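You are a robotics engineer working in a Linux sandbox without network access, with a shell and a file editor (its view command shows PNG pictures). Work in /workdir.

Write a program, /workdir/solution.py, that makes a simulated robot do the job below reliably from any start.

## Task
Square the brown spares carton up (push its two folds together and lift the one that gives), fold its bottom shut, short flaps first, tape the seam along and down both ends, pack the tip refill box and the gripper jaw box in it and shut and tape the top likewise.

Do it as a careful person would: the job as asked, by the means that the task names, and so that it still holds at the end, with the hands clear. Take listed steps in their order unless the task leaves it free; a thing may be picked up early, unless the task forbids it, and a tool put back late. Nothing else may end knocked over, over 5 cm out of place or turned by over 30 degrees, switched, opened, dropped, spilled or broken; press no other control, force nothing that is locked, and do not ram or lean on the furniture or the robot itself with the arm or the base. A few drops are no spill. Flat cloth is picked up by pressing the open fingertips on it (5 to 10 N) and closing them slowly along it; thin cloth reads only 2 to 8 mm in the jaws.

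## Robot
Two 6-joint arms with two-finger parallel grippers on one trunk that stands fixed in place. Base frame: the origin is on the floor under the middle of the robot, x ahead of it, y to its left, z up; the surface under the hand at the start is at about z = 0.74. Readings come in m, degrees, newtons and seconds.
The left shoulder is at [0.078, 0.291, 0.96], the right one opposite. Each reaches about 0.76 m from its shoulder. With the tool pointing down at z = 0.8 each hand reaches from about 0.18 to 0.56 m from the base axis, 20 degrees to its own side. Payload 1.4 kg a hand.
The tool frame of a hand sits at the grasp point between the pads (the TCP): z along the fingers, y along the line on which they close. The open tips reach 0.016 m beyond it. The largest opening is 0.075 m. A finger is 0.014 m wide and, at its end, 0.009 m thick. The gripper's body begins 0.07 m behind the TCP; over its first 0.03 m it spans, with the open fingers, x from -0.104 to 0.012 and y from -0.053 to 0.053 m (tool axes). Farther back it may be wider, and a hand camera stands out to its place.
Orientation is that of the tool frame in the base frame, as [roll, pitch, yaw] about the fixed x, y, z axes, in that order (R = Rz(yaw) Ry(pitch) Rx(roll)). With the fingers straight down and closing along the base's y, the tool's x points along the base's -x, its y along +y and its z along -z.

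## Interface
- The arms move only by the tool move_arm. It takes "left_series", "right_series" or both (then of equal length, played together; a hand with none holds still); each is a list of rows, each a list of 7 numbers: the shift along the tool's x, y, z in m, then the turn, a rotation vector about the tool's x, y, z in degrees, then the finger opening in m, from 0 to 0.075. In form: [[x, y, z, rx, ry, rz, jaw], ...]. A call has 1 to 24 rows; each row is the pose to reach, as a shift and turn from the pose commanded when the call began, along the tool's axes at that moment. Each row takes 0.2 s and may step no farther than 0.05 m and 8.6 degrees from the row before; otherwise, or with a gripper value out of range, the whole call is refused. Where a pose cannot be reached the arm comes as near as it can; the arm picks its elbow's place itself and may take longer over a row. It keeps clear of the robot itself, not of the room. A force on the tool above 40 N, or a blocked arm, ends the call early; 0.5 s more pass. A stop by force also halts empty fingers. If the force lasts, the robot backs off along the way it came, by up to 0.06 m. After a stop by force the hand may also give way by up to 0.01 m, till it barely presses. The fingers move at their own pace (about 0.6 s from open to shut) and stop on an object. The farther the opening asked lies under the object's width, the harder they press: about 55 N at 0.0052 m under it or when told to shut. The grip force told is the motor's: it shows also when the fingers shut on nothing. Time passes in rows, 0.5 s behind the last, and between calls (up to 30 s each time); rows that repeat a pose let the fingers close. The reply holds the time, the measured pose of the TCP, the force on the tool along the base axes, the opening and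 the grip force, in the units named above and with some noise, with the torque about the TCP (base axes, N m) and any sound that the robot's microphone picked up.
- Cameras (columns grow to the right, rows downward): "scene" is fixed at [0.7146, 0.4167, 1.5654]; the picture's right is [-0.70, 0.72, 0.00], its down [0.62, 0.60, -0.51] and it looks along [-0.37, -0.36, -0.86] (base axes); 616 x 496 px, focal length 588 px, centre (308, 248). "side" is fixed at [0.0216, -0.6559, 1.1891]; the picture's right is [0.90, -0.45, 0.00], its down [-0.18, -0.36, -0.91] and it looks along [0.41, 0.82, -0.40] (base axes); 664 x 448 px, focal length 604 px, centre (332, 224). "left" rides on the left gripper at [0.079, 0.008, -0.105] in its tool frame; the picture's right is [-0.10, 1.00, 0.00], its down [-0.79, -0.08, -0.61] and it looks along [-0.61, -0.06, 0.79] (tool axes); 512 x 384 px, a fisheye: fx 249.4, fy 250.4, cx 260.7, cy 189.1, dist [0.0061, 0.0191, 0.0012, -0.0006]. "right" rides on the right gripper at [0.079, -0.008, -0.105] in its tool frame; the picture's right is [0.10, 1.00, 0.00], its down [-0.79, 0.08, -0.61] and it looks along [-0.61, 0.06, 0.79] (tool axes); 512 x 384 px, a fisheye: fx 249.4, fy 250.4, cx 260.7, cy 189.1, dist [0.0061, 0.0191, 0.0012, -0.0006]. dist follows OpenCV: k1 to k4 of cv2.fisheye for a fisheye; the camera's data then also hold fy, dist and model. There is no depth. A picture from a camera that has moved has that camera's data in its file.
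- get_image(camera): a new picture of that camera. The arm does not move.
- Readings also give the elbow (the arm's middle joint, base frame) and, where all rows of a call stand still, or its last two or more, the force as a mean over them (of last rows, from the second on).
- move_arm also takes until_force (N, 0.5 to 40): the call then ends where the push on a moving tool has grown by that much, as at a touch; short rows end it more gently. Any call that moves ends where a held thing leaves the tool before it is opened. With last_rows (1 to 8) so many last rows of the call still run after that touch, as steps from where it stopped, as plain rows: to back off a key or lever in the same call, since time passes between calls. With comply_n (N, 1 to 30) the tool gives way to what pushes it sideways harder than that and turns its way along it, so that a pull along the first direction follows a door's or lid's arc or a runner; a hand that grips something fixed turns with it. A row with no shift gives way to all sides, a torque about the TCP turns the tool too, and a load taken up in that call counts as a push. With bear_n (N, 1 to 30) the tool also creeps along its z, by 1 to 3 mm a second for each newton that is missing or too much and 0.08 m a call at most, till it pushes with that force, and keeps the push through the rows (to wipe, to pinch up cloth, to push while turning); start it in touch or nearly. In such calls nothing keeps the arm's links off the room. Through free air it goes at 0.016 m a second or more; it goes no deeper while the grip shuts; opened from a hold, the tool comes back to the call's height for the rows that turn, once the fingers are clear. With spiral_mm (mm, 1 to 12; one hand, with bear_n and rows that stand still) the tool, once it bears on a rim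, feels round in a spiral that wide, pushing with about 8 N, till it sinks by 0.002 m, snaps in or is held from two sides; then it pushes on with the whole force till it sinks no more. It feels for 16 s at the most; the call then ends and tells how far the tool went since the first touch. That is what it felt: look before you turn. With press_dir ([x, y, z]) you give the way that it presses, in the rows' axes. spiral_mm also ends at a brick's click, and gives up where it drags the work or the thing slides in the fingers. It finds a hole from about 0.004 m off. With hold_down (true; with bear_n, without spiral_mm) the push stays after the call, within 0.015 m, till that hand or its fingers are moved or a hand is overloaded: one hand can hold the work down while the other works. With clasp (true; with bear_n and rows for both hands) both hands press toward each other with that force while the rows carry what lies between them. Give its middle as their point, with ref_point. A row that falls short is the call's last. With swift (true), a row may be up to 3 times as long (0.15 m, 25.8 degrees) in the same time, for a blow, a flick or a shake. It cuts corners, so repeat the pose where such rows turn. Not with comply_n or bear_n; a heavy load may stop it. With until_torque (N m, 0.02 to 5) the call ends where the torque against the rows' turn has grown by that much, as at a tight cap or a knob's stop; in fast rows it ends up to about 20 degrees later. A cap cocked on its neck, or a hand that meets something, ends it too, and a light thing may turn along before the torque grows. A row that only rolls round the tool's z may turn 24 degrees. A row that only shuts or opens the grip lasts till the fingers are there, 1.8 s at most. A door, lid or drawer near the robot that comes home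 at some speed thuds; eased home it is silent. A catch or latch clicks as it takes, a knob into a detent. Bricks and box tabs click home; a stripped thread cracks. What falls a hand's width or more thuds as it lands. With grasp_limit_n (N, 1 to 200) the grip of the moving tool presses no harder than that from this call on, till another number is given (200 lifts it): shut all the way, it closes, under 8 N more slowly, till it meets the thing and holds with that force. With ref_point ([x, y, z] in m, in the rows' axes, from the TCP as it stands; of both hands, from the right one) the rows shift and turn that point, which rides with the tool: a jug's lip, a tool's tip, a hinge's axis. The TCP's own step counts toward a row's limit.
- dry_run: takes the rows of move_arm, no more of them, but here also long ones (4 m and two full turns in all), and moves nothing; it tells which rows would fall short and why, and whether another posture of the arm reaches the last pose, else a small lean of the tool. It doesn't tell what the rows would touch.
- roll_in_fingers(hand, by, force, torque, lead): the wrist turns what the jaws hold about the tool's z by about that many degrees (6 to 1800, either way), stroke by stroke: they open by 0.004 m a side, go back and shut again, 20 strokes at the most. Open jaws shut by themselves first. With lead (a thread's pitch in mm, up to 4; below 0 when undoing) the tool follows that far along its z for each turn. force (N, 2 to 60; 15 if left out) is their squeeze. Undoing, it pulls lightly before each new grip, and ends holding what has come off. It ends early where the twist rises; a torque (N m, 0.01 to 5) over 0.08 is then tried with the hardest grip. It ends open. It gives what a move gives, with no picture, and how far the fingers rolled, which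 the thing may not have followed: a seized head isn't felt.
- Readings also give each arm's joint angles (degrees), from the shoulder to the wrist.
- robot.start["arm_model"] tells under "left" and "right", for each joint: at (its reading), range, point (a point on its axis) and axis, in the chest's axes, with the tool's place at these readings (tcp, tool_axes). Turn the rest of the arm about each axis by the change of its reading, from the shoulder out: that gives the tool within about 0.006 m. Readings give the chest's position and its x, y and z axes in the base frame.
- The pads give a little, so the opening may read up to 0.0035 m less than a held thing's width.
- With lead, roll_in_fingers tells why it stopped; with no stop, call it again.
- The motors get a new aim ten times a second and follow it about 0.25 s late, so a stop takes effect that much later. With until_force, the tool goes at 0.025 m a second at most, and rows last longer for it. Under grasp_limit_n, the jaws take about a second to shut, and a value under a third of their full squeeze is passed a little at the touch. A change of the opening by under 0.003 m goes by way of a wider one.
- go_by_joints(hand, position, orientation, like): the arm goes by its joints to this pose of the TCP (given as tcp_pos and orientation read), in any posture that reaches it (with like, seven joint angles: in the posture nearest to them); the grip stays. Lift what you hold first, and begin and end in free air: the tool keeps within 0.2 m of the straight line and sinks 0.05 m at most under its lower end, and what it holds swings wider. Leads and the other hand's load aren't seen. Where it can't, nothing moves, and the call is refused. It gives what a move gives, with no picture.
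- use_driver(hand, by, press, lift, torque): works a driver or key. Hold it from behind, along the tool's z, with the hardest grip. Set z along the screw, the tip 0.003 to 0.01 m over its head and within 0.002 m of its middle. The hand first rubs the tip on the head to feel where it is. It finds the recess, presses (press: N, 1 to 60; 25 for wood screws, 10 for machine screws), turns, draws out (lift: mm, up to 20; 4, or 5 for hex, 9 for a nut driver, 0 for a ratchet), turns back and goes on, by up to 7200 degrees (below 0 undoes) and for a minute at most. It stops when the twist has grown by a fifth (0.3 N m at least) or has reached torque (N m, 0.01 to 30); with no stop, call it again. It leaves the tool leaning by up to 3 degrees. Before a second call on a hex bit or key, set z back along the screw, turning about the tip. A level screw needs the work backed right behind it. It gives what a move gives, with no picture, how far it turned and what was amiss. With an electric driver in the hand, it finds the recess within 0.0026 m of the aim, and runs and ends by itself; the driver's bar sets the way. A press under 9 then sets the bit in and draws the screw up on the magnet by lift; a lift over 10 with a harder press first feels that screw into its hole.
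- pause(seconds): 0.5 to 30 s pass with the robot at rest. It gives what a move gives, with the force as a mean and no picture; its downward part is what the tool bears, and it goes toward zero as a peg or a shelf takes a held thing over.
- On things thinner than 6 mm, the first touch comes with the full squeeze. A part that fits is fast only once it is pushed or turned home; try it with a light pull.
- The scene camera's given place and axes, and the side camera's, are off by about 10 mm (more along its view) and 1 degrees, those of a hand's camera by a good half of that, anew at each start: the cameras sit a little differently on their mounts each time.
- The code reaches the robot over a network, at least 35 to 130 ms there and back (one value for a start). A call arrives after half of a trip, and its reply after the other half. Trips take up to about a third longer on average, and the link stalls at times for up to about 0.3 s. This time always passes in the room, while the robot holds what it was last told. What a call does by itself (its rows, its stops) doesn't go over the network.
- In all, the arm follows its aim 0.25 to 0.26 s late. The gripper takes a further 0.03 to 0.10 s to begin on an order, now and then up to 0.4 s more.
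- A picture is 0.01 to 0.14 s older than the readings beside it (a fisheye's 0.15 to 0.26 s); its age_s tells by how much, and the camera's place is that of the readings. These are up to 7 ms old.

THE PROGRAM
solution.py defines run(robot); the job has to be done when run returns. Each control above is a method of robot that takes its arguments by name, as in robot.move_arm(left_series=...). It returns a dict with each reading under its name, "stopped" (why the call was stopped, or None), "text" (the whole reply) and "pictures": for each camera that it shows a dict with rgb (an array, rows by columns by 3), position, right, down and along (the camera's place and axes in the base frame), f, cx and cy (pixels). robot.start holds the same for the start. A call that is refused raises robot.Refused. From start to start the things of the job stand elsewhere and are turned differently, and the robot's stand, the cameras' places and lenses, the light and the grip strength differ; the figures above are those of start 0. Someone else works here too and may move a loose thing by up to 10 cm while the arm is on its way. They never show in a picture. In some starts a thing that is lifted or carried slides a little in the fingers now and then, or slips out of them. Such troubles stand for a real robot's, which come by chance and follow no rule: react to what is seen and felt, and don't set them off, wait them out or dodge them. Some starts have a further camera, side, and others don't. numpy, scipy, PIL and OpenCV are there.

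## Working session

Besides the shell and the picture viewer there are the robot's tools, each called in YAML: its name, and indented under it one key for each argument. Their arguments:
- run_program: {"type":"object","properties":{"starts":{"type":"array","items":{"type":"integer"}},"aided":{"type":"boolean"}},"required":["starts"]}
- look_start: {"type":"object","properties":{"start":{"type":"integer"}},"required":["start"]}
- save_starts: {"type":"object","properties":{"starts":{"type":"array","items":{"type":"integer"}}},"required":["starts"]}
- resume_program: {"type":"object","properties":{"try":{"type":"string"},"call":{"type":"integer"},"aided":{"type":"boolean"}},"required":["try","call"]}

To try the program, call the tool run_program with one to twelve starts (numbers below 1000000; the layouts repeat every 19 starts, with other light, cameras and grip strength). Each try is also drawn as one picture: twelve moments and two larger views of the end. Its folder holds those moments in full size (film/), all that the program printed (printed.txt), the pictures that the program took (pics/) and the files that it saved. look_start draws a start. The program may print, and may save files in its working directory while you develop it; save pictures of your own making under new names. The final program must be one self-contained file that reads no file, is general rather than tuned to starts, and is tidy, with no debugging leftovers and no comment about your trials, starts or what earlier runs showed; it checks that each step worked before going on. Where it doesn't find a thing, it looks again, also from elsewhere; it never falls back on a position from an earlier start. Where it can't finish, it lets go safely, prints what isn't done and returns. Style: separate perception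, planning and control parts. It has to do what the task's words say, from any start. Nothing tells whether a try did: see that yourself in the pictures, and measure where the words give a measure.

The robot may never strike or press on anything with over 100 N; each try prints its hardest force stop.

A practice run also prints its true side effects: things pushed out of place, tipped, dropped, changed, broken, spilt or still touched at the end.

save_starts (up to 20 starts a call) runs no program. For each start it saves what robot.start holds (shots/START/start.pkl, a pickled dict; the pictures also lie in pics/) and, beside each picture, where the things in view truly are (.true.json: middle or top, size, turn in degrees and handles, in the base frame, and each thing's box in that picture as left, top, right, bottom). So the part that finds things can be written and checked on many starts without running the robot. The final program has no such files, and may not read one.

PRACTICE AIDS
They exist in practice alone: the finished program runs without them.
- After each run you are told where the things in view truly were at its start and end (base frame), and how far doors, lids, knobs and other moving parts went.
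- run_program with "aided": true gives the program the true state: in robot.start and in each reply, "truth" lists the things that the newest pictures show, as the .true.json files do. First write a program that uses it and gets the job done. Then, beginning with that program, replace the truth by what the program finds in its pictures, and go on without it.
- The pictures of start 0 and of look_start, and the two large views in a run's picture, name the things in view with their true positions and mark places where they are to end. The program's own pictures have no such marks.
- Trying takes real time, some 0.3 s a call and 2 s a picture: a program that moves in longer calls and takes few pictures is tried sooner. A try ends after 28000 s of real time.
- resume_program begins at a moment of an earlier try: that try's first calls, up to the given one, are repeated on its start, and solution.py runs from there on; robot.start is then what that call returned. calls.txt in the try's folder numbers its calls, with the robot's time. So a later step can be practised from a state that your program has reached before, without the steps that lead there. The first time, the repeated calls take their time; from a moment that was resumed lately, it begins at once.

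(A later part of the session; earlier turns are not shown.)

```bash
cd /workdir; cat s/e_control.py; cat dev.py; grep -h push_aside runs/083*/log.txt | head -60
```

```text
# ======================================================================================================
# Control
# ======================================================================================================

STIFFNESS = np.array([75.0, 85, 80, 10, 12, 10])            # N m for each radian
FRICTION = np.array([0.35, 1.1, 1.0, 1.35, 1.15, 1.35])     # how far each joint trails its command
BACKLASH = np.array([0.15, 0, 0, 0.5, 0.35, 0.65])          # how far each joint trails its reading
SETTLED = np.array([0.17, 0.2, 0.2, 0.4, 0.4, 0.9])
ROW_TIME, ROW_SHIFT, ROW_TURN, ROWS = 0.2, 0.047, 8.2, 24

Load = namedtuple('Load', 'name grasp grip origin')


class Interrupted(Exception):
    """A motion was stopped, or something isn't as expected; the step may be tried again."""


class Arm:
    """What is known of one arm. Commands lead the aim by what the soft joints lose to friction and load."""

    def __init__(self, name, start):
        self.name = name
        self.kinematics = Kinematics(start['arm_model'][name], np.array(start['chest position']))
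        self.offsets, self.load = np.zeros(6), None
        self.read(start)
        self.jaw = JAW_OPEN
        self.forget_command()

    def read(self, reply):
        orientation = Rotation.from_euler('xyz', reply[self.name + '_orientation'], degrees=True).as_matrix()
        self.q_read = np.array(reply[self.name + '_joint angles'])[JOINTS]
        self.read_pose(pose(orientation, reply[self.name + '_tcp_pos']))
        self.width = reply[self.name + '_grip_width']

    def read_pose(self, T):
        self.reading, self.q_read = T, self.kinematics.inverse(T, self.q_read, 3)[0]

    @property
    def q(self):
        return self.q_read + self.offsets - BACKLASH * self.ways

    @property
    def T(self):
        return self.kinematics.forward(self.q)

    def forget_command(self):
        """After a stop the robot's commanded pose is the one that it reads."""
        self.ways, self.wrench, self.trim = np.zeros((3, 6))
        self.commanded, self.aim, self.q_aim = self.reading, self.T, self.q

    def set_offsets(self, offsets):
        self.q_aim, self.offsets = self.q_aim + offsets - self.offsets, offsets
        self.aim = self.kinematics.forward(self.q_aim)

    def spheres(self, q, whole=False):
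        """The arm's spheres in a posture, with those of what it holds."""
        spheres = self.kinematics.spheres(q, self.jaw)[:None if whole else -UPPER_ARM]
        if self.load is None:
            return spheres
        return np.vstack([spheres, placed_spheres(self.kinematics.forward(q) @ inv(self.load.grasp), self.load.grip.spheres)])

    def command_for(self, T, wrench):
        """Takes a new aim and gives the pose to command for it."""
        q = self.kinematics.inverse(T, self.q_aim)[0]
        self.ways = np.clip(self.ways + (q - self.q_aim) / 0.4, -1, 1)
        self.q_aim, self.aim, self.wrench = q, T, wrench
        if self.load is not None:
            lever = apply(T @ inv(self.load.grasp), self.load.grip.balance) - T[:3, 3]
            wrench = wrench + np.r_[Z, np.cross(lever, Z)] * self.load.grip.weight
        lead = np.degrees(self.kinematics.jacobian(q)[1].T @ wrench / STIFFNESS) + (FRICTION + BACKLASH) * self.ways
        q = q - self.offsets + lead + self.trim
        return self.kinematics.forward(np.clip(q, self.kinematics.low + 2, self.kinematics.high - 2))

    def nudge(self):
        """The pose to command so that the joints make up what they miss; one that turns back is led gently."""
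        miss = self.q_aim - self.q
        way = np.where(abs(miss) > SETTLED, np.sign(miss), 0)
        self.trim = np.where(way * self.ways > 0.9, self.trim + 0.8 * miss, np.where(way, -0.45 * FRICTION * way, self.trim))
        self.ways = np.where(way, way, self.ways)
        return self.command_for(self.aim, self.wrench)

    def emptied(self):
        """Whether the load has left the fingers."""
        return self.load is not None and self.width < self.load.grip.width / 2

    def error(self):
        """How far the fingertips are from their aim."""
        return apply(self.T, 0.014 * Z) - apply(self.aim, 0.014 * Z)


class Rig:
    """Moves both arms through aims."""

    def __init__(self, robot):
        self.robot, self.sounds, self.adrift, self.chance = robot, '', set(), np.random.default_rng(0)
        self.arms = {hand: Arm(hand, robot.start) for hand in HANDS}

    def _take(self, reply):
        self.sounds += str(reply.get('heard', ''))
        for arm in self.arms.values():
            arm.read(reply)

    def heard(self):
        """The sounds since this was last asked."""
        sounds, self.sounds = self.sounds, ''
        return sounds

    def move(self, left=None, right=None, speed=0.15, turn=None, rows=1, hold=0, by_joints=False, **options):
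        """Takes each hand through its poses or aims in step with the other; every leg lasts so many rows or more."""
        paths = {hand: [aim if isinstance(aim, Aim) else Aim(aim) for aim in (path if isinstance(path, list) else [path])]
                 for hand, path in zip(HANDS, (left, right)) if path is not None}
        turn = turn or np.clip(40 * speed, 2, 6)
        plan = {hand: [] for hand in paths}
        for i in range(max(map(len, paths.values()))):
            legs = {hand: self._leg(self.arms[hand], path[min(i, len(path) - 1)], by_joints) for hand, path in paths.items()}
            count = max(rows, *(int(np.ceil(max(shift / speed / ROW_TIME, bend / turn, change / 4) - 0.01))
                                for _, shift, bend, change in legs.values()))
            for hand, (along, *_) in legs.items():
                arm = self.arms[hand]
                plan[hand] += [(arm.command_for(*along(k / count)), arm.jaw) for k in range(1, count + 1)]
        self._play({hand: steps + steps[-1:] * hold for hand, steps in plan.items()}, **options)
        for arm in self.arms.values():
            if arm.emptied():
                raise Interrupted(f'the {arm.load.name} slipped from the fingers')

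    def move_both(self, pairs, **options):
        self.move(*map(list, zip(*pairs)), **options)

    @staticmethod
    def _leg(arm, aim, by_joints):
        """A function that gives pose and wrench along the way to an aim; its length, its turn and its change of force."""
        start, first, q = arm.aim, arm.wrench, arm.q_aim
        end = start if aim.T is None else aim.T
        last = np.r_[aim.force, np.cross(end[:3, :3] @ aim.at, aim.force)]
        shift, bend = apart(start, end)
        swing = arm.kinematics.solve(end, q)[0] - q if by_joints else np.zeros(6)
        if aim.jaw is not None:
            arm.jaw = aim.jaw
        if shift > 0.004 or bend > 2:
            arm.trim = np.zeros(6)

        def along(share):
            T = arm.kinematics.forward(q + swing * share) if by_joints and share < 1 else between(start, end, share)
            return T, first + (last - first) * share

        return along, shift, max(bend, abs(swing).max()), length((last - first)[:3])

    def _play(self, plan, **options):
        rows, before = {hand: [] for hand in plan}, {hand: self.arms[hand].commanded for hand in plan}
        for steps in zip(*plan.values()):
            spans = [apart(before[hand], T) for hand, (T, _) in zip(plan, steps)]
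            count = int(max(max(shift / ROW_SHIFT, bend / ROW_TURN) for shift, bend in spans)) + 1
            for hand, (T, jaw) in zip(plan, steps):
                rows[hand] += [(between(before[hand], T, k / count), jaw) for k in range(1, count + 1)]
                before[hand] = T
        for first in range(0, max(map(len, rows.values())), ROWS):
            series = {}
            for hand in rows:
                arm, part = self.arms[hand], rows[hand][first:first + ROWS]
                series[hand + '_series'] = [[*untwist(inv(arm.commanded) @ T).tolist(), float(np.clip(jaw, 0, JAW_OPEN))]
                                            for T, jaw in part]
                arm.commanded = part[-1][0]
            reply = self.robot.move_arm(**series, **options)
            self._take(reply)
            if reply['stopped'] or 'out of reach' in reply['text']:
                return self._ended_early(list(plan), reply['stopped'])

    def _ended_early(self, hands, stop):
        """Goes on from where the hands are, which is only roughly what is commanded, if they all but got to their aims.

        A loaded arm at rest lags so far that the robot may take it for blocked.
        """
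        miss = max(length(self.arms[hand].error()) for hand in hands)
        lagging = stop and 'blocked;' in stop and not any(arm.wrench.any() for arm in self.arms.values())
        for hand in HANDS if stop else hands:
            self.arms[hand].forget_command()
            self.adrift.add(hand)
        if 'now the measured one' not in (stop or ''):
            self.anchor()
        if miss > (0.025 if lagging else 0.015) or stop and not lagging:
            raise Interrupted(stop or 'a pose was out of reach')

    def anchor(self):
        """Where a commanded pose is in doubt, commands the hand's aim outright."""
        for arm in map(self.arms.get, sorted(self.adrift)):
            T = arm.command_for(arm.aim, arm.wrench)
            orientation = Rotation.from_matrix(T[:3, :3]).as_euler('xyz', degrees=True)
            try:
                self._take(self.robot.go_by_joints(hand=arm.name, position=T[:3, 3].tolist(),
                                                   orientation=orientation.tolist(),
                                                   like=np.insert(arm.q_read, 2, 0).tolist()))
            except self.robot.Refused:
                continue
            arm.commanded = T
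            self.adrift.remove(arm.name)

    def settle(self, *hands):
        """Nudges free hands till they are within 2 mm of their aims."""
        for _ in range(3):
            plan = {arm.name: [(arm.nudge(), arm.jaw)] for arm in map(self.arms.get, hands) if length(arm.error()) > 0.002}
            if plan:
                self._play(plan)

    def travel(self, space, left=None, right=None):
        """Takes the hands to their aims through free air, one after the other."""
        goals = {hand: aim if isinstance(aim, Aim) else Aim(aim) for hand, aim in zip(HANDS, (left, right))
                 if aim is not None}
        goals = {hand: aim for hand, aim in goals.items() if aim.jaw is not None or not np.allclose(aim.T, self.arms[hand].aim)}
        self.anchor()
        while goals:
            routes = {}
            for hand, aim in goals.items():
                arm = self.arms[hand]
                arm.jaw = arm.jaw if aim.jaw is None else aim.jaw
                routes[hand] = route(arm, self.arms[OTHER[hand]], aim.T, space, self.chance)
                if routes[hand][0] <= 0:
                    break
            hand = min(routes, key=lambda name: routes[name][0])
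            del goals[hand]
            self.move(**{hand: routes[hand][1]}, speed=0.15 if self.arms[hand].load else 0.2, by_joints=True,
                      hold=int(not goals))
        self.adrift.update(hand for hand, aim in zip(HANDS, (left, right))
                           if aim is not None and length(self.arms[hand].error()) > 0.016)
        self.anchor()

    def pause(self, seconds):
        self._take(self.robot.pause(seconds=seconds))


# ---- DEV ----
import pickle, sys, time, glob, os, re
np.set_printoptions(precision=1, suppress=True, linewidth=200)
LOG = open('log.txt', 'w')
def where():
    f, out = sys._getframe(1), []
    while f:
        if isinstance(f.f_locals.get('self'), Workplace) and f.f_code.co_name not in ('attempt', '<lambda>', 'find_', '<listcomp>'):
            out.append(f'{f.f_code.co_name}:{f.f_lineno - JOB0}')
        f = f.f_back
    return '<'.join(out[:2])
def log(*a, loud=False):
    print(f'[{SPY.n}]', *a, file=LOG, flush=True)
    if loud: print(f'[{SPY.n}]', *a)
def mm(v): return np.round(1000 * np.asarray(v)).astype(int)
class Spy:
    def __init__(s, robot):
        s.robot, s.start, s.Refused, s.n, s.t, s.truth, s.job, s.looks = robot, robot.start, robot.Refused, 0, robot.start['t'], {}, None, 0
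        s.last, s.moved = robot.start, 0
    def __getattr__(s, name):
        def call(**kw):
            s.n += 1
            r = getattr(s.robot, name)(**kw); s.t = r.get('t', s.t)
            for t in r.get('truth', ()): s.truth[t['name'].replace('brown spares carton', 'c').strip()] = dict(t, n=s.n)
            if name != 'get_image': s.last = r; s.moved = s.n
            return r
        return call
def true_thing(thing):
    t = {k: v for k, v in SPY.truth.items() if v['n'] >= SPY.moved}
    if thing.name == CARTON:
        best = None
        if thing.angles['wall'] < 5 and 'c' in t: return thing.laid(level(t['c']['centre'], wrapped(t['c']['yaw'] + 90, 180) - 90), 2)
        for flip in (0, 1):
            nm = lambda w: FACING[w] if flip else w
            ends = dict(zip(ENDS, ('top', 'bottom') if flip else ('bottom', 'top'))); A = {}
            for w in ('left', 'right', 'back'):
                if f'c {w} wall' in t: A['wall'] = t[f'c {w} wall']['now'] if (w != 'back') != flip else 180 - t[f'c {w} wall']['now']
            names = []
            for w in ('front', 'back', 'left', 'right'):
                names.append('c' if nm(w) == 'front' else f'c {nm(w)} wall')
                for e in ENDS:
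                    names.append(f'c {nm(w)} {ends[e]} flap')
                    if names[-1] in t: A[e, w] = t[names[-1]]['now']
            c = thing.at(np.eye(4), False, A); pairs = [(T[:3, 3], t[n]['centre']) for (_, T), n in zip(c.solids(), names) if n in t]
            if len(pairs) < 4: return None
            P, Q = map(np.array, zip(*pairs)); R = Rotation.align_vectors(Q - Q.mean(0), P - P.mean(0))[0].as_matrix()
            c = c.at(pose(R, Q.mean(0) - R @ P.mean(0)))
            if best is None or apart(c.T, thing.T)[1] < apart(best.T, thing.T)[1]: best = c
        return best
    g = t.get('blue tape gun' if thing.name == GUN else thing.name)
    if g is None: return None
    if thing.name == GUN:
        a = thing.T[:3, :3] @ [-0.03, 0.09, 0]; b = np.array(g['handles'][0]) - g['centre']
        R = Rotation.align_vectors([unit(b)], [unit(a)])[0].as_matrix() @ thing.T[:3, :3]
        return thing.at(pose(R, np.array(g['centre']) - R @ [0.031, 0.147, 0]), False)
    if thing.name == LEAFLET: return thing.at(level(g['centre'], g['yaw']))
    return thing.at(level(g['centre'], yaw_of(thing.T) + wrapped(g['yaw'] - yaw_of(thing.T), 180)), False)
def tell(t):
    s = f'{mm(t.T[:3, 3])} y{yaw_of(t.T):.0f}'
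    if t.name == CARTON:
        s += f" up{t.T[2, 2]:.1f} w{t.angles['wall']:.0f} " + ' '.join(','.join(f'{t.angles[e, w]:.0f}' for w in WALLS) for e in ENDS)
    return s
class Keeper(pickle.Pickler):
    def persistent_id(s, o):
        if o is SPY: return 'SPY'
        if isinstance(o, type) and globals().get(o.__name__) is o and o.__module__ == Job.__module__: return o.__name__
class Loader(pickle.Unpickler):
    def persistent_load(s, n): return globals()[n]
def keep(name, o):
    with open(name, 'wb') as f: Keeper(f).dump(o)
_init = Picture.__init__
def init(self, *a): _init(self, *a); self.args = a
Picture.__init__ = init
_locate = locate
def locate(pictures, guesses, others, *a):
    t0 = time.process_time(); thing, verdict = _locate(pictures, guesses, others, *a); t0 = time.process_time() - t0
    true = true_thing(thing); r = LASTFIT.get(id(thing)); SPY.looks += 1; LASTFIT.clear()
    keep(f'look{SPY.looks:03d}.pkl', dict(pictures=[p.args for p in pictures], guesses=guesses, others=others, more=a, thing=thing, true=true, where=where(), truth=SPY.truth))
    s = f'L{SPY.looks} {where()} {thing.name} {verdict} ' + (f'{r.found[0]:.0f}/{r.expected[0]:.0f} s{min(99, 1000 * r.scatter):.1f} ' if r else '') + f'{t0:.0f}s {tell(thing)}'
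    if true:
        true = true.at(getattr(SPY.job, 'bias', np.eye(4)) @ true.T, False)
        s += f' err {mm((thing.T - true.T)[:3, 3])} {apart(thing.T, true.T)[1]:.1f}' + (' true' + tell(true).split(' up')[1][4:] if thing.name == CARTON and true.angles['wall'] > 5 else '')
    log(s); return thing, verdict
LASTFIT = {}; _fit = fit
def fit(*a, **k):
    r = _fit(*a, **k); LASTFIT[id(r.things[0])] = r; return r
_calibrate = calibrate
def calibrate(kin, mounts, sightings, carton):
    r = _calibrate(kin, mounts, sightings, carton); true = true_thing(r[2]); keep('calib.pkl', (mounts, sightings, carton, true))
    if true: SPY.job.bias = r[2].T @ inv(true.T)
    log('calib', ''.join(s.camera[0].upper() if s.q is None else s.camera[0] for s in sightings), *r[0].values(), *[untwist(inv(mounts[k]) @ r[1][k]) * [1e3, 1e3, 1e3, 1, 1, 1] for k in mounts], 'err', true and mm((r[2].T - true.T)[:3, 3]))
    return r
MOVES = []
_play = Rig._play
def play(self, plan, **k):
    try: _play(self, plan, **k)
    finally:
        x = [l for l in SPY.last['text'].split('\n') if not l.startswith(('left_', 'right_', 'chest', 't:', 'left joints', 'right joints', 'stop'))]
        log(' ', where(), *[f"{h[0]} e{mm(a.error())} w{1000 * a.width:.0f} F{np.round(SPY.last[h + '_ft_force']).astype(int)}" for h in plan for a in [self.arms[h]]], *x, truth_now())
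        w = where().split(':')[0]
        MOVES.extend(dict(n=SPY.n, h=h, w=where(), q=a.q, aim=a.q_aim, ways=a.ways, trim=a.trim, wrench=a.wrench, load=a.load and a.load.name, F=SPY.last[h + '_ft_force'], rows=len(plan[h])) for h in plan for a in [self.arms[h]])
        if w in globals().get('WATCH', {}):
            for cam in WATCH[w]:
                try: cv2.imwrite(f'w{SPY.n:04d}_{cam}.jpg', SPY.robot.get_image(camera=cam)['pictures'][cam]['rgb'][..., ::-1]); SPY.n += 1
                except Exception: pass
def truth_now():
    if CARTON not in SPY.job.things: return ''
    t = true_thing(SPY.job.things[CARTON].at(resting=False, angles={'wall': max(6, SPY.job.things[CARTON].angles['wall'])}))
    if t is None: return ''
    T = getattr(SPY.job, 'bias', np.eye(4)) @ t.T
    s = f"| {mm(T[:3, 3])} y{yaw_of(T):.0f} r{np.degrees(np.arctan2(T[2, 1], T[2, 2])):.0f} p{np.degrees(np.arcsin(T[2, 0])):.0f} w{t.angles['wall']:.0f} " + ','.join(f"{t.angles['upper', w]:.0f}" for w in WALLS)
    same, SPY.told = s == SPY.__dict__.get('told', ''), s
    return '' if same else s
Rig._play = play
_route = route
def route(*a, **k):
    r = _route(*a, **k)
    if r[0] > 0.005: log('route lack', a[0].name, mm(r[0]), where())
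    return r
_Int = Interrupted.__init__
def Int(self, *a):
    _Int(self, *a); log('INTERRUPTED', where(), str(a[0])[:110], loud=True); SPY.ints = SPY.__dict__.get('ints', 0) + 1
    if SPY.ints > globals().get('INTS', 3): raise SystemExit
Interrupted.__init__ = Int
_find = Workplace.find
def find_(self, *a, **k):
    r = _find(self, *a, **k); keep(f'state{SPY.n:04d}.pkl', (SPY.t, SPY.step, self)); return r
Workplace.find = find_
_attempt = Workplace.attempt
def attempt(self, step, *a):
    SPY.step += 1; SPY.job = self
    if SPY.step < SPY.first: return
    log('STEP', self.steps()[SPY.step][0], f'{SPY.t:.0f}s cpu {time.process_time():.0f}'); keep(f'state{SPY.n:04d}.pkl', (SPY.t, SPY.step, self))
    if SPY.step > globals().get('LAST', 99): raise SystemExit
    return _attempt(self, step, *a)
Workplace.attempt = attempt
_run, _Job = run, Job
def run(robot):
    global SPY
    SPY = Spy(robot); SPY.step, SPY.first = -1, 0
    if robot.start['t'] > 0:
        SPY.start = dict(robot.start)
        _, SPY.first, job = Loader(open(glob.glob(f'/workdir/runs/{RESUME[0]}*/state{RESUME[1]:04d}.pkl')[0], 'rb')).load(); SPY.n = RESUME[1]
        for arm in job.arms.values(): arm.read(robot.start)
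        Job.__init__ = lambda self, robot: (self.__dict__.update(job.__dict__), globals().get('on_resume', lambda j: 0)(self))[0]
    try: _run(SPY)
    except SystemExit: pass
    keep('moves.pkl', MOVES)
    log('END', f'{SPY.t:.0f}s cpu {time.process_time():.0f}', loud=True)
_seen_grasp = seen_grasp
def seen_grasp(picture, mount, thing, grasp):
    g = _seen_grasp(picture, mount, thing, grasp); r = list(LASTFIT.values())[-1]; SPY.looks += 1
    keep(f'look{SPY.looks:03d}.pkl', dict(pictures=[picture.args], mount=mount, thing=thing, grasp=grasp, g=g))
    log(f'L{SPY.looks}', where(), f'grasp {r.found[0]:.0f}/{r.expected[0]:.0f}', untwist(inv(g) @ grasp) * [1e3, 1e3, 1e3, 1, 1, 1]); return g
_taped_shares = taped_shares
def taped_shares(pictures, carton, others):
    r = _taped_shares(pictures, carton, others); log('tape', (100 * r).round(), loud=True); return r
_shows_inside = shows_inside
def shows_inside(picture, carton, box):
    r = _shows_inside(picture, carton, box); t = SPY.truth.get(box.name); c = true_thing(carton)
    log('inside', r, t and c and (mm(apply(inv(floor_of(c)), t['centre'])), round(wrapped(t['yaw'] - yaw_of(c.T), 180)))); return r
[502]   approach:313<push_aside:808 r e[-4 -3 -3] w0 F[-1  0  2] 
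[503]   approach:313<push_aside:808 l e[ 1 -4 -1] w0 F[-2  2 -2] 
[504]   approach:314<push_aside:808 l e[-1 -2 -1] w0 F[-2  2 -1] r e[-3 -2 -4] w0 F[-1  1 -1] 
[505]   approach:314<push_aside:808 r e[ 1  1 -1] w0 F[0 0 0] 
[509]   push_aside:810 l e[-6  3 -2] w0 F[-1 -1  1] 
[510]   push_aside:811 l e[ 1 -3 -1] w0 F[-1  1  0] 
[511]   push_aside:811 l e[ 2 -2  1] w0 F[-2  3  0] 
[512]   push_aside:811 l e[0 1 1] w0 F[-2  1  0] 
[513]   push_aside:812 l e[-3  4 -1] w0 F[ 2 -1  0] | [356   1 793] y-88 r0 p-0 w93 1,-22,1,-21
[514]   push_aside:814 l e[-6  4 -7] w0 F[-1  0 -1] 
[519] L51 find:69<push_aside:815 carton seen 1s [358   0 795] y-87 up1.0 w93 1,-24,3,-24 90,97,90,97 err [ 2 -1  1] 0.3 truew93 1,-22,1,-21 90,90,90,90
[485] route lack left 9 approach:313<push_aside:808
[486]   approach:313<push_aside:808 r e[-4  0  0] w0 F[0 0 0] 
[487]   approach:313<push_aside:808 l e[ 3 -2 -1] w0 F[-2  2  0] 
[488]   approach:314<push_aside:808 l e[3 0 0] w0 F[-2  2  0] r e[-4 -1  0] w0 F[-1  0 -1] 
[489]   approach:314<push_aside:808 l e[-1  3  1] w0 F[-2  3 -1] r e[ 0 -1 -2] w0 F[-1  1 -1] 
[490]   approach:314<push_aside:808 l e[-2  0  0] w0 F[1 0 0] 
[495]   push_aside:810 l e[-3  4 -1] w0 F[0 0 1] 
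[496]   push_aside:811 l e[ 3 -3 -2] w0 F[0 0 0] 
[497]   push_aside:811 l e[ 1  0 -2] w0 F[0 1 1] 
[498]   push_aside:811 l e[-2  4 -2] w0 F[-1  3  0] 
[499]   push_aside:812 l e[1 4 2] w0 F[ 2 -1  1] | [354   1 793] y-90 r0 p0 w93 1,-20,0,-21
[500]   push_aside:814 l e[-2  3 -3] w0 F[ 0  0 -1] 
[505] L49 find:69<push_aside:815 carton seen 1s [355   0 795] y-91 up1.0 w93 2,-24,2,-24 90,97,90,97 err [ 1 -1  1] 0.5 truew93 1,-20,0,-21 90,90,90,90
[528] route lack left 9 approach:313<push_aside:808
[529]   approach:313<push_aside:808 r e[-4 -1 -1] w0 F[1 0 1] 
[530]   approach:313<push_aside:808 l e[ 0 -1 -2] w0 F[-2  1 -1] 
[531]   approach:314<push_aside:808 l e[ 4 -6  4] w0 F[-2  1 -1] r e[-2 -3 -2] w0 F[-2  0 -1] 
[532]   approach:314<push_aside:808 l e[-2  1 -1] w0 F[0 0 0] r e[ 1 -2 -2] w0 F[-1 -1  0] 
[533]   approach:314<push_aside:808 l e[-4  3 -4] w0 F[ 0 -1  1] r e[ 0 -1 -1] w0 F[ 0  0 -1] 
[538]   push_aside:810 l e[-6  4 -1] w0 F[-1  0  1] 
[539]   push_aside:811 l e[ 1 -1 -1] w0 F[-2  2  1] 
[540]   push_aside:812 l e[ 1 -2  1] w0 F[ 1 -2  0] | [360   3 793] y-92 r-0 p0 w93 1,-24,0,-18
[541]   push_aside:814 l e[ 0  0 -2] w0 F[0 0 0] 
[546] L53 find:69<push_aside:815 carton seen 1s [363   3 795] y-92 up1.0 w93 2,-24,2,-24 90,97,90,97 err [4 1 1] 0.7 truew93 1,-24,0,-18 90,90,90,90
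[513] route lack left 10 approach:313<push_aside:808
[514]   approach:313<push_aside:808 r e[-4  0  1] w0 F[2 0 1] 
[515]   approach:313<push_aside:808 l e[ 1 -1 -2] w0 F[-1  2 -1] 
[516]   approach:314<push_aside:808 l e[ 1 -3  1] w0 F[-3  2 -1] r e[-2 -1  1] w0 F[1 0 1] 
[517]   approach:314<push_aside:808 l e[-2  0  3] w0 F[-2  1  0] r e[ 1 -1  0] w0 F[-1  0  0] 
[518]   approach:314<push_aside:808 l e[-1  0  2] w0 F[0 0 0] 
[523]   push_aside:810 l e[-3  5  0] w0 F[0 1 0] 
[524]   push_aside:811 l e[ 4 -2  0] w0 F[0 0 1] 
[525]   push_aside:811 l e[1 1 0] w0 F[-1  2  0] 
[526]   push_aside:812 l e[-2  4  2] w0 F[2 0 0] | [352   2 793] y-89 r-0 p0 w93 1,-21,1,-22
[527]   push_aside:814 l e[-5  3 -3] w0 F[0 0 0] 
[533] L51 find:69<push_aside:815 carton seen 1s [353   3 795] y-88 up1.0 w93 2,-24,2,-24 90,97,90,97 err [1 1 1] 0.7 truew93 1,-21,1,-22 90,90,90,90
[553] route lack left 9 approach:313<push_aside:808
[554]   approach:313<push_aside:808 r e[-1  0  0] w0 F[1 1 0] 
[555]   approach:313<push_aside:808 l e[-4  3 -1] w0 F[-2  3 -1] 
[556]   approach:314<push_aside:808 l e[-2  1  0] w0 F[-3  2  0] r e[-1 -2 -1] w0 F[-2  1 -1] 
[557]   approach:314<push_aside:808 l e[ 1 -2  1] w0 F[-2  1 -2] r e[ 0  0 -2] w0 F[-1  1 -1] 
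[558]   approach:314<push_aside:808 l e[ 2 -2 -1] w0 F[0 0 1] 
[562]   push_aside:810 l e[-3  3 -1] w0 F[0 1 1] 
[563]   push_aside:811 l e[ 2 -1 -2] w0 F[1 0 0] 
[564]   push_aside:811 l e[-1  1 -3] w0 F[-2  2  0] 
[565]   push_aside:811 l e[-2  0  1] w0 F[-1  2  0] 
[566]   push_aside:812 l e[-1  2  1] w0 F[ 3 -1  0] | [361  -3 793] y-89 r-0 p0 w93 1,-24,0,-23
[567]   push_aside:814 l e[-4  2 -4] w0 F[ 0  0 -1] | [361  -3 793] y-89 r0 p0 w93 1,-24,0,-23
[572] L56 find:69<push_aside:815 carton seen 1s [362  -2 795] y-90 up1.0 w93 0,-24,3,-24 90,97,90,97 err [1 1 1] 0.2 truew93 1,-24,0,-23 90,90,90,90
```

```bash
cd /workdir; sed -n 1,300p s/c_perception.py
```

```text
# ======================================================================================================
# Perception
# ======================================================================================================

# Hue and saturation are the angle and the length of (log R/G, log G/B), with the table taken as a grey of 120.
# The contrast is the mix of red, green and blue that falls at the edge of a patch.
Colour = namedtuple('Colour', 'hue saturation brightness contrast')
ANY = (-np.inf, np.inf)
COLOURS = {'card': Colour((38, 72), (0.31, 1.1), (28, 999), (1, 0, -1)),
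           'tape': Colour((42, 72), (0.62, 1.3), (28, 999), (1, 0, -1)),
           'yellow': Colour((74, 105), (0.2, 9), (28, 999), (1, 0, -1)),
           'blue': Colour((-175, -100), (0.13, 9), (28, 999), (-1, 0, 1)),
           'paper': Colour((0, 110), (0.04, 0.25), (160, 999), (0.5, 0.2, 0)),
           'finger': Colour(ANY, (0, 0.25), (0, 85), (-0.3, -0.3, -0.3))}
LABELLED = ['yellow', 'blue']               # labels put edges within these colours, so the outermost edge counts
FALLING_ROOM = ((0.17, 0.8), (-0.85, 0.5), (TABLE - 0.01, TABLE + 0.28))    # where a dropped thing may have come to rest
VEIL_STEP = 4                               # pixels between the rays that trace what hides a thing


def sample(image, pixels):
    """The image's values at a table of pixel positions."""
    return cv2.remap(image, pixels.astype(np.float32), None, cv2.INTER_LINEAR, borderMode=cv2.BORDER_REPLICATE)


def nearest_solid(solids, origin, rays):
    return np.min([np.full(len(rays), np.inf)] + [solid.entry(T, origin, rays) for solid, T in solids], axis=0)


def nearest_sphere(spheres, origin, rays):
    centres = spheres[:, :3] - origin
    along = rays @ centres.T
    chord = spheres[:, 3] ** 2 - (centres ** 2).sum(axis=1) + along ** 2
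    return np.where((chord > 0) & (along > 0), along - np.sqrt(abs(chord)), np.inf).min(axis=1)


def camera_pose(data):
    return pose(axes(data['along'], np.array(data['right'])), data['position'])


class Picture:
    """A picture with its lens, the camera's pose, how well that is known, and where the robot hides the room."""

    def __init__(self, data, T, slack, robot, earlier_gains=()):
        self.data, self.T, self.slack = data, T, np.repeat(slack, 3)
        self.focal = np.array([data['f'], data.get('fy', data['f'])])
        self.centre = np.array([data['cx'], data['cy']])
        self.fisheye = np.r_[data['dist'][::-1], 1] if 'dist' in data else None
        rgb = cv2.GaussianBlur(data['rgb'].astype(np.float32), (0, 0), 0.7) + 3
        self.size = np.array(rgb.shape[1::-1])
        self.grid = np.stack(np.meshgrid(*(np.arange(0, n + VEIL_STEP, VEIL_STEP) for n in self.size)), axis=-1)
        self.veil = self._trace(robot)
        self.all_gains = [*earlier_gains, *self._table_gains(rgb)]
        gains = np.float32(self.all_gains or [(1, 1, 1)])
        self.gains = np.median(gains / gains[:, 1:2], axis=0) * gains[-1, 1]    # a camera's cast stays, its exposure changes
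        self.rgb = rgb * self.gains
        red, green, blue = cv2.split(self.rgb)
        self.brightness = np.maximum(red, blue)
        self.saturation, hue = cv2.cartToPolar(np.log(red / green), np.log(green / blue), angleInDegrees=True)
        self.hue, self._masks = wrapped(hue), {}

    def _trace(self, robot):
        rays, origin = self.rays(self.grid.reshape(-1, 2)), self.T[:3, 3]
        robot = robot[length(robot[:, :3] - origin) > robot[:, 3] + 0.028] * [1, 1, 1, 1.2] + [0, 0, 0, 0.004 + self.slack[0]]
        depth = np.minimum(nearest_sphere(robot, origin, rays), nearest_solid(ROBOT_STAND, origin, rays))
        return cv2.erode(np.minimum(depth, 9).reshape(self.grid.shape[:2]), np.ones((3, 3)))

    def _table_gains(self, rgb):
        points = np.array(list(product(np.arange(0.22, 0.56, 0.01), np.arange(-0.5, 0.5, 0.01), [TABLE])))
        colours = sample(rgb, self.project(points)[None])[0][self.sees(points)]
        tints = np.log(colours / colours[:, 1:2])
        grey = colours[(abs(tints).max(axis=1) < 0.2) & (colours[:, 1] > 50)]
        return [120 / np.median(grey, axis=0)] if len(grey) > 150 else []

    def seen_from(self, T, slack=None):
        """The same picture with another pose of its camera."""
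        other = copy.copy(self)
        other.T, other.slack = T, self.slack if slack is None else np.repeat(slack, 3)
        return other

    def project(self, points):
        local = (points - self.T[:3, 3]) @ self.T[:3, :3]
        if self.fisheye is None:
            return local[:, :2] / np.maximum(local[:, 2:], 1e-3) * self.focal + self.centre
        angle = np.minimum(np.arctan2(length(local[:, :2]), local[:, 2]), 1.7)
        radius = angle * np.polyval(self.fisheye, angle ** 2)
        return unit(local[:, :2]) * radius[:, None] * self.focal + self.centre

    def rays(self, pixels):
        flat = (pixels - self.centre) / self.focal
        if self.fisheye is None:
            return unit(np.c_[flat, np.ones(len(flat))]) @ self.T[:3, :3].T
        angle = radius = length(flat)
        for _ in range(8):
            angle = radius / np.polyval(self.fisheye, angle ** 2)
        return np.c_[unit(flat) * np.sin(angle)[:, None], np.cos(angle)] @ self.T[:3, :3].T

    def sees(self, points, veil=None):
        """Which points lie in the picture and before the veil."""
        pixels = self.project(points)
        inside = ((pixels > 4) & (pixels < self.size - 5)).all(axis=1)
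        column, row = np.where(inside, np.round(pixels.T / VEIL_STEP), 0).astype(int)
        return inside & ((self.veil if veil is None else veil)[row, column] > length(points - self.T[:3, 3]))

    def mask(self, colour):
        if colour not in self._masks:
            measures = zip((self.hue, self.saturation, self.brightness), COLOURS[colour])
            self._masks[colour] = np.float32(np.all([(low <= m) & (m < high) for m, (low, high) in measures], axis=0))
        return self._masks[colour]

    def evidence(self, colour):
        """An image that is 1 on patches of a colour, with the labels on them, and -1 on bare grey."""
        patches = self.mask(colour).astype(np.uint8)
        if colour == 'paper':
            patches = cv2.morphologyEx(patches, cv2.MORPH_CLOSE, np.ones((15, 15)))
        elif colour != 'card':
            joined = cv2.dilate(cv2.medianBlur(patches, 3), np.ones((7, 7)))
            for outline in cv2.findContours(joined, cv2.RETR_EXTERNAL, cv2.CHAIN_APPROX_SIMPLE)[0]:
                cv2.fillConvexPoly(joined, cv2.convexHull(outline), 1)
            patches = cv2.erode(joined, np.ones((7, 7)))
        return np.float32(np.where(patches, 1, np.where((self.saturation < 0.13) & (self.brightness < 165), -1, -0.1)))


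def marks_of(thing):
    """The points along all edges of a thing."""
    return np.vstack([apply(T, solid.marks) for solid, T in thing.solids()])


def blends(colour, background):
    """Whether an edge of this colour can't be trusted against that background."""
    return background in (None, colour) or (colour in ('card', 'paper', 'tape') and background != 'blue')


def outline(picture, thing, others):
    """The marks of a thing that the picture should show against a background of another colour.

    Gives their numbers, the directions that lead out of the thing at them, and their colours.
    """
    origin, solids = picture.T[:3, 3], thing.solids()
    numbers, points, outward, colours, first = [], [], [], [], 0
    for solid, T in solids:
        facing = solid.normals @ apply(inv(T), origin) > solid.offsets
        rim = np.flatnonzero((facing[solid.mark_faces].sum(axis=1) == 1) & (solid.colour is not None))
        points.append(apply(T, solid.marks[rim]))
        out = unit(np.cross(points[-1] - origin, solid.mark_directions[rim] @ T[:3, :3].T))
        bulge = solid.normals[solid.mark_faces[rim]].sum(axis=1) @ T[:3, :3].T
        outward.append(out * np.sign((out * bulge).sum(axis=1))[:, None])
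        numbers.append(first + rim)
        colours += [solid.colour] * len(rim)
        first += len(solid.marks)
    numbers, points, outward, colours = *map(np.concatenate, (numbers, points, outward)), np.array(colours)
    distance = length(points - origin)
    pixel = outward * (distance / picture.focal[0])[:, None]
    inner, near, outer = (unit(points + k * pixel - origin) for k in (-3, 0.2, 4))
    around = solids_of(others)
    free = picture.sees(points) & (nearest_solid(around, origin, inner) > distance)
    for solid, T in solids + around:
        met = np.minimum(solid.entry(T, origin, near), solid.entry(T, origin, outer))
        blending = np.isin(colours, [colour for colour in COLOURS if blends(colour, solid.colour)])
        free &= np.where(blending, met == np.inf, met > distance - 0.004)
    return numbers[free], outward[free], colours[free]


def find_edges(picture, points, outward, colours, window):
    """Looks across an outline for where its colour ends.

    Gives how many pixels farther out that is (nan if it isn't found), and the pixels that a point's shift
    along each axis is worth.
    """
    pixels = picture.project(points)
    slopes = np.stack([picture.project(points + 1e-5 * axis) - pixels for axis in (X, Y, Z)], axis=2) / 1e-5
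    along = np.einsum('nij,nj->ni', slopes, np.cross(outward, points - picture.T[:3, 3]))
    across = unit(np.c_[-along[:, 1], along[:, 0]])
    worth = np.einsum('ni,nij->nj', across, slopes)
    sign = np.sign((worth * outward).sum(axis=1))[:, None]
    steps = np.arange(-window - 3.5, window + 3.6, 0.5)
    lines = pixels[:, None] + (sign * across)[:, None] * steps[None, :, None]
    fall, own = np.zeros(lines.shape[:2]), np.zeros(lines.shape[:2], bool)
    for colour in set(colours):
        rows = colours == colour
        contrast = sample(picture.rgb, lines[rows]) @ COLOURS[colour].contrast
        fall[rows] = np.roll(contrast, 2, axis=1) - np.roll(contrast, -2, axis=1)
        own[rows] = sample(picture.mask(colour), lines[rows]) > 0.5
    peak = (fall >= np.roll(fall, 1, axis=1)) & (fall > np.roll(fall, -1, axis=1)) & (fall > 7)
    peak &= (np.roll(own, 2, axis=1) | np.roll(own, 5, axis=1)) & ~np.roll(own, -6, axis=1)
    peak &= (abs(steps) <= window) & ((lines > 3) & (lines < picture.size - 4)).all(axis=2)
    merit = np.where(np.isin(colours, LABELLED)[:, None], steps - steps[0], fall / (1 + (2 * steps / window) ** 2))
    best = np.where(peak, merit, 0).argmax(axis=1).clip(1, len(steps) - 2)
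    rows = np.arange(len(points))
    before, at, after = (fall[rows, best + k] for k in (-1, 0, 1))
    fine = 0.25 * (before - after) / np.minimum(before - 2 * at + after, -1e-6)
    return np.where(peak[rows, best], steps[best] + fine, np.nan), sign * worth


def camera_effects(picture, points, worth):
    """By how many pixels each point crosses its edge as the camera shifts or turns by its slack."""
    R, levers = picture.T[:3, :3], points - picture.T[:3, 3]
    return -np.c_[worth @ R, np.radians(np.cross(levers, worth) @ R)] * picture.slack


def robust_step(effects, misses, scales, state):
    """The step that takes up most of the misses, heedless of wild ones, while it keeps the state near zero."""
    step = np.zeros(len(state))
    for relax in (4, 2, 1, 1, 1):
        weights = 1 / ((relax * scales) ** 2 + (misses - effects @ step) ** 2)
        information = effects.T @ (weights[:, None] * effects)
        step = np.linalg.solve(information + np.eye(len(state)), effects.T @ (weights * misses) - state)
    return step, information


Fit = namedtuple('Fit', 'things cameras found expected scatter information')


def fit(pictures, things, freedoms, others=(), reach=0.025):
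    """Lays the outlines of things on their edges in the pictures.

    freedoms gives for each thing the names of what may change, with how far each is thought to be off.
    The pose of each camera gives way too, as far as its slack allows.
    """
    pictures = [copy.copy(picture) for picture in pictures]
    spreads = np.concatenate([list(free.values()) for free in freedoms] + [p.slack for p in pictures])
    starts = np.cumsum([0] + [len(free) for free in freedoms] + [6] * len(pictures))
    guesses, cameras, state = things, [p.T for p in pictures], np.zeros(len(spreads))
    for span in (reach, reach, reach / 2, reach / 4, 0, 0):
        rows, misses, owners, scales = [], [], [], []
        expected = np.zeros(len(things))
        for i, (thing, free) in enumerate(zip(things, freedoms)):
            marks = marks_of(thing)
            motions = [(marks_of(thing.nudged({name: 1e-3 * far})) - marks) / 1e-3 for name, far in free.items()]
            for j, picture in enumerate(pictures, len(things)):
                numbers, outward, colours = outline(picture, thing, [*others, *things[:i], *things[i + 1:]])
                if len(numbers) < 4:
                    continue
                distance = np.median(length(marks[numbers] - picture.T[:3, 3]))
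                window = int(np.clip(span * picture.focal[0] / distance, 3, 45))
                miss, worth = find_edges(picture, marks[numbers], outward, colours, window)
                row = np.zeros((len(numbers), len(state)))
                for k, motion in enumerate(motions):
                    row[:, starts[i] + k] = (worth * motion[numbers]).sum(axis=1)
                row[:, starts[j]:starts[j + 1]] = camera_effects(picture, marks[numbers], worth)
                seen = np.isfinite(miss)
                expected[i] += len(miss)
                rows.append(row[seen])
                misses.append(miss[seen])
                owners.append(np.full(seen.sum(), i))
                scales.append(np.full(seen.sum(), max(0.7, window / 5)))
        if not rows:
            return Fit(guesses, cameras, expected, expected, np.inf, np.zeros((len(state),) * 2))
        rows, misses, owners, scales = map(np.concatenate, (rows, misses, owners, scales))
        step, information = robust_step(rows, misses, scales, state)
        state = state + step
        changes = np.split(state * spreads, starts[1:-1])
        things = [guess.nudged(dict(zip(free, change))) for guess, free, change in zip(guesses, freedoms, changes)]
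        for picture, T, change in zip(pictures, cameras, changes[len(things):]):
            picture.T = T @ twist(change)
    found = np.bincount(owners[abs(misses - rows @ step) < 1.5], minlength=len(things))
    scatter = length(spreads[:2] * np.sqrt(np.diag(np.linalg.inv(information + np.eye(len(state))))[:2]))
    return Fit(things, [p.T for p in pictures], found, expected, scatter, information / np.outer(spreads, spreads))


def filling(solids):
    """Points within those of some solids that have a colour, and their colours."""
    points, colours = [], []
    for solid, T in solids:
        if solid.colour:
            middle = solid.corners.mean(axis=0)
            for share, every in ((0.92, 3), (0.55, 6)):
                points.append(apply(T, middle + share * (solid.marks[::every] - middle)))
                colours += [solid.colour] * len(points[-1])
    return np.vstack(points), colours


def depth_of(picture, solids):
    """How far the rays of a picture's grid go before they meet one of some solids."""
    return nearest_solid(solids, picture.T[:3, 3], picture.rays(picture.grid.reshape(-1, 2))).reshape(picture.veil.shape)


def search(pictures, thing, others, region, yaws, count=3):
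    """Tries a resting thing at all places of a region, turned by each yaw; gives where it covers its colours best."""
    cell, border = 0.005, 64
    xs, ys = (np.arange(low - border * cell, high + border * cell, cell) for low, high in region)
    floor = np.stack(np.meshgrid(xs, ys, indexing='ij'), axis=-1).reshape(-1, 2)
    points, colours = filling(thing.solids())
    points = points - thing.T[:3, 3] * [1, 1, 0]
    storey = 0.01 if np.ptp(points[:, 2]) < 0.08 else 0.025
    layers = list(zip(colours, TABLE + storey * np.round((points[:, 2] - TABLE) / storey)))
    maps = {layer: np.zeros((len(xs), len(ys)), np.float32) for layer in layers}
    for picture in pictures:
        hidden = depth_of(picture, solids_of(others))
        veil = np.minimum(picture.veil, hidden)
        evidence = {colour: np.where(cv2.resize(hidden, picture.size) < 9, 0, 1).astype(np.float32)
                    * picture.evidence(colour) for colour in set(colours)}
        for (colour, height), layer in maps.items():
            spots = np.c_[floor, np.full(len(floor), height)]
            values = sample(evidence[colour], picture.project(spots).reshape(*layer.shape, 2))
            layer += values * picture.sees(spots, veil).reshape(layer.shape)
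    scores = np.zeros((len(yaws), len(xs) - 2 * border, len(ys) - 2 * border), np.float32)
    for score, yaw in zip(scores, yaws):
        for layer, (i, j) in zip(layers, border + np.round((points @ rot(Z, yaw).T)[:, :2] / cell).astype(int)):
```

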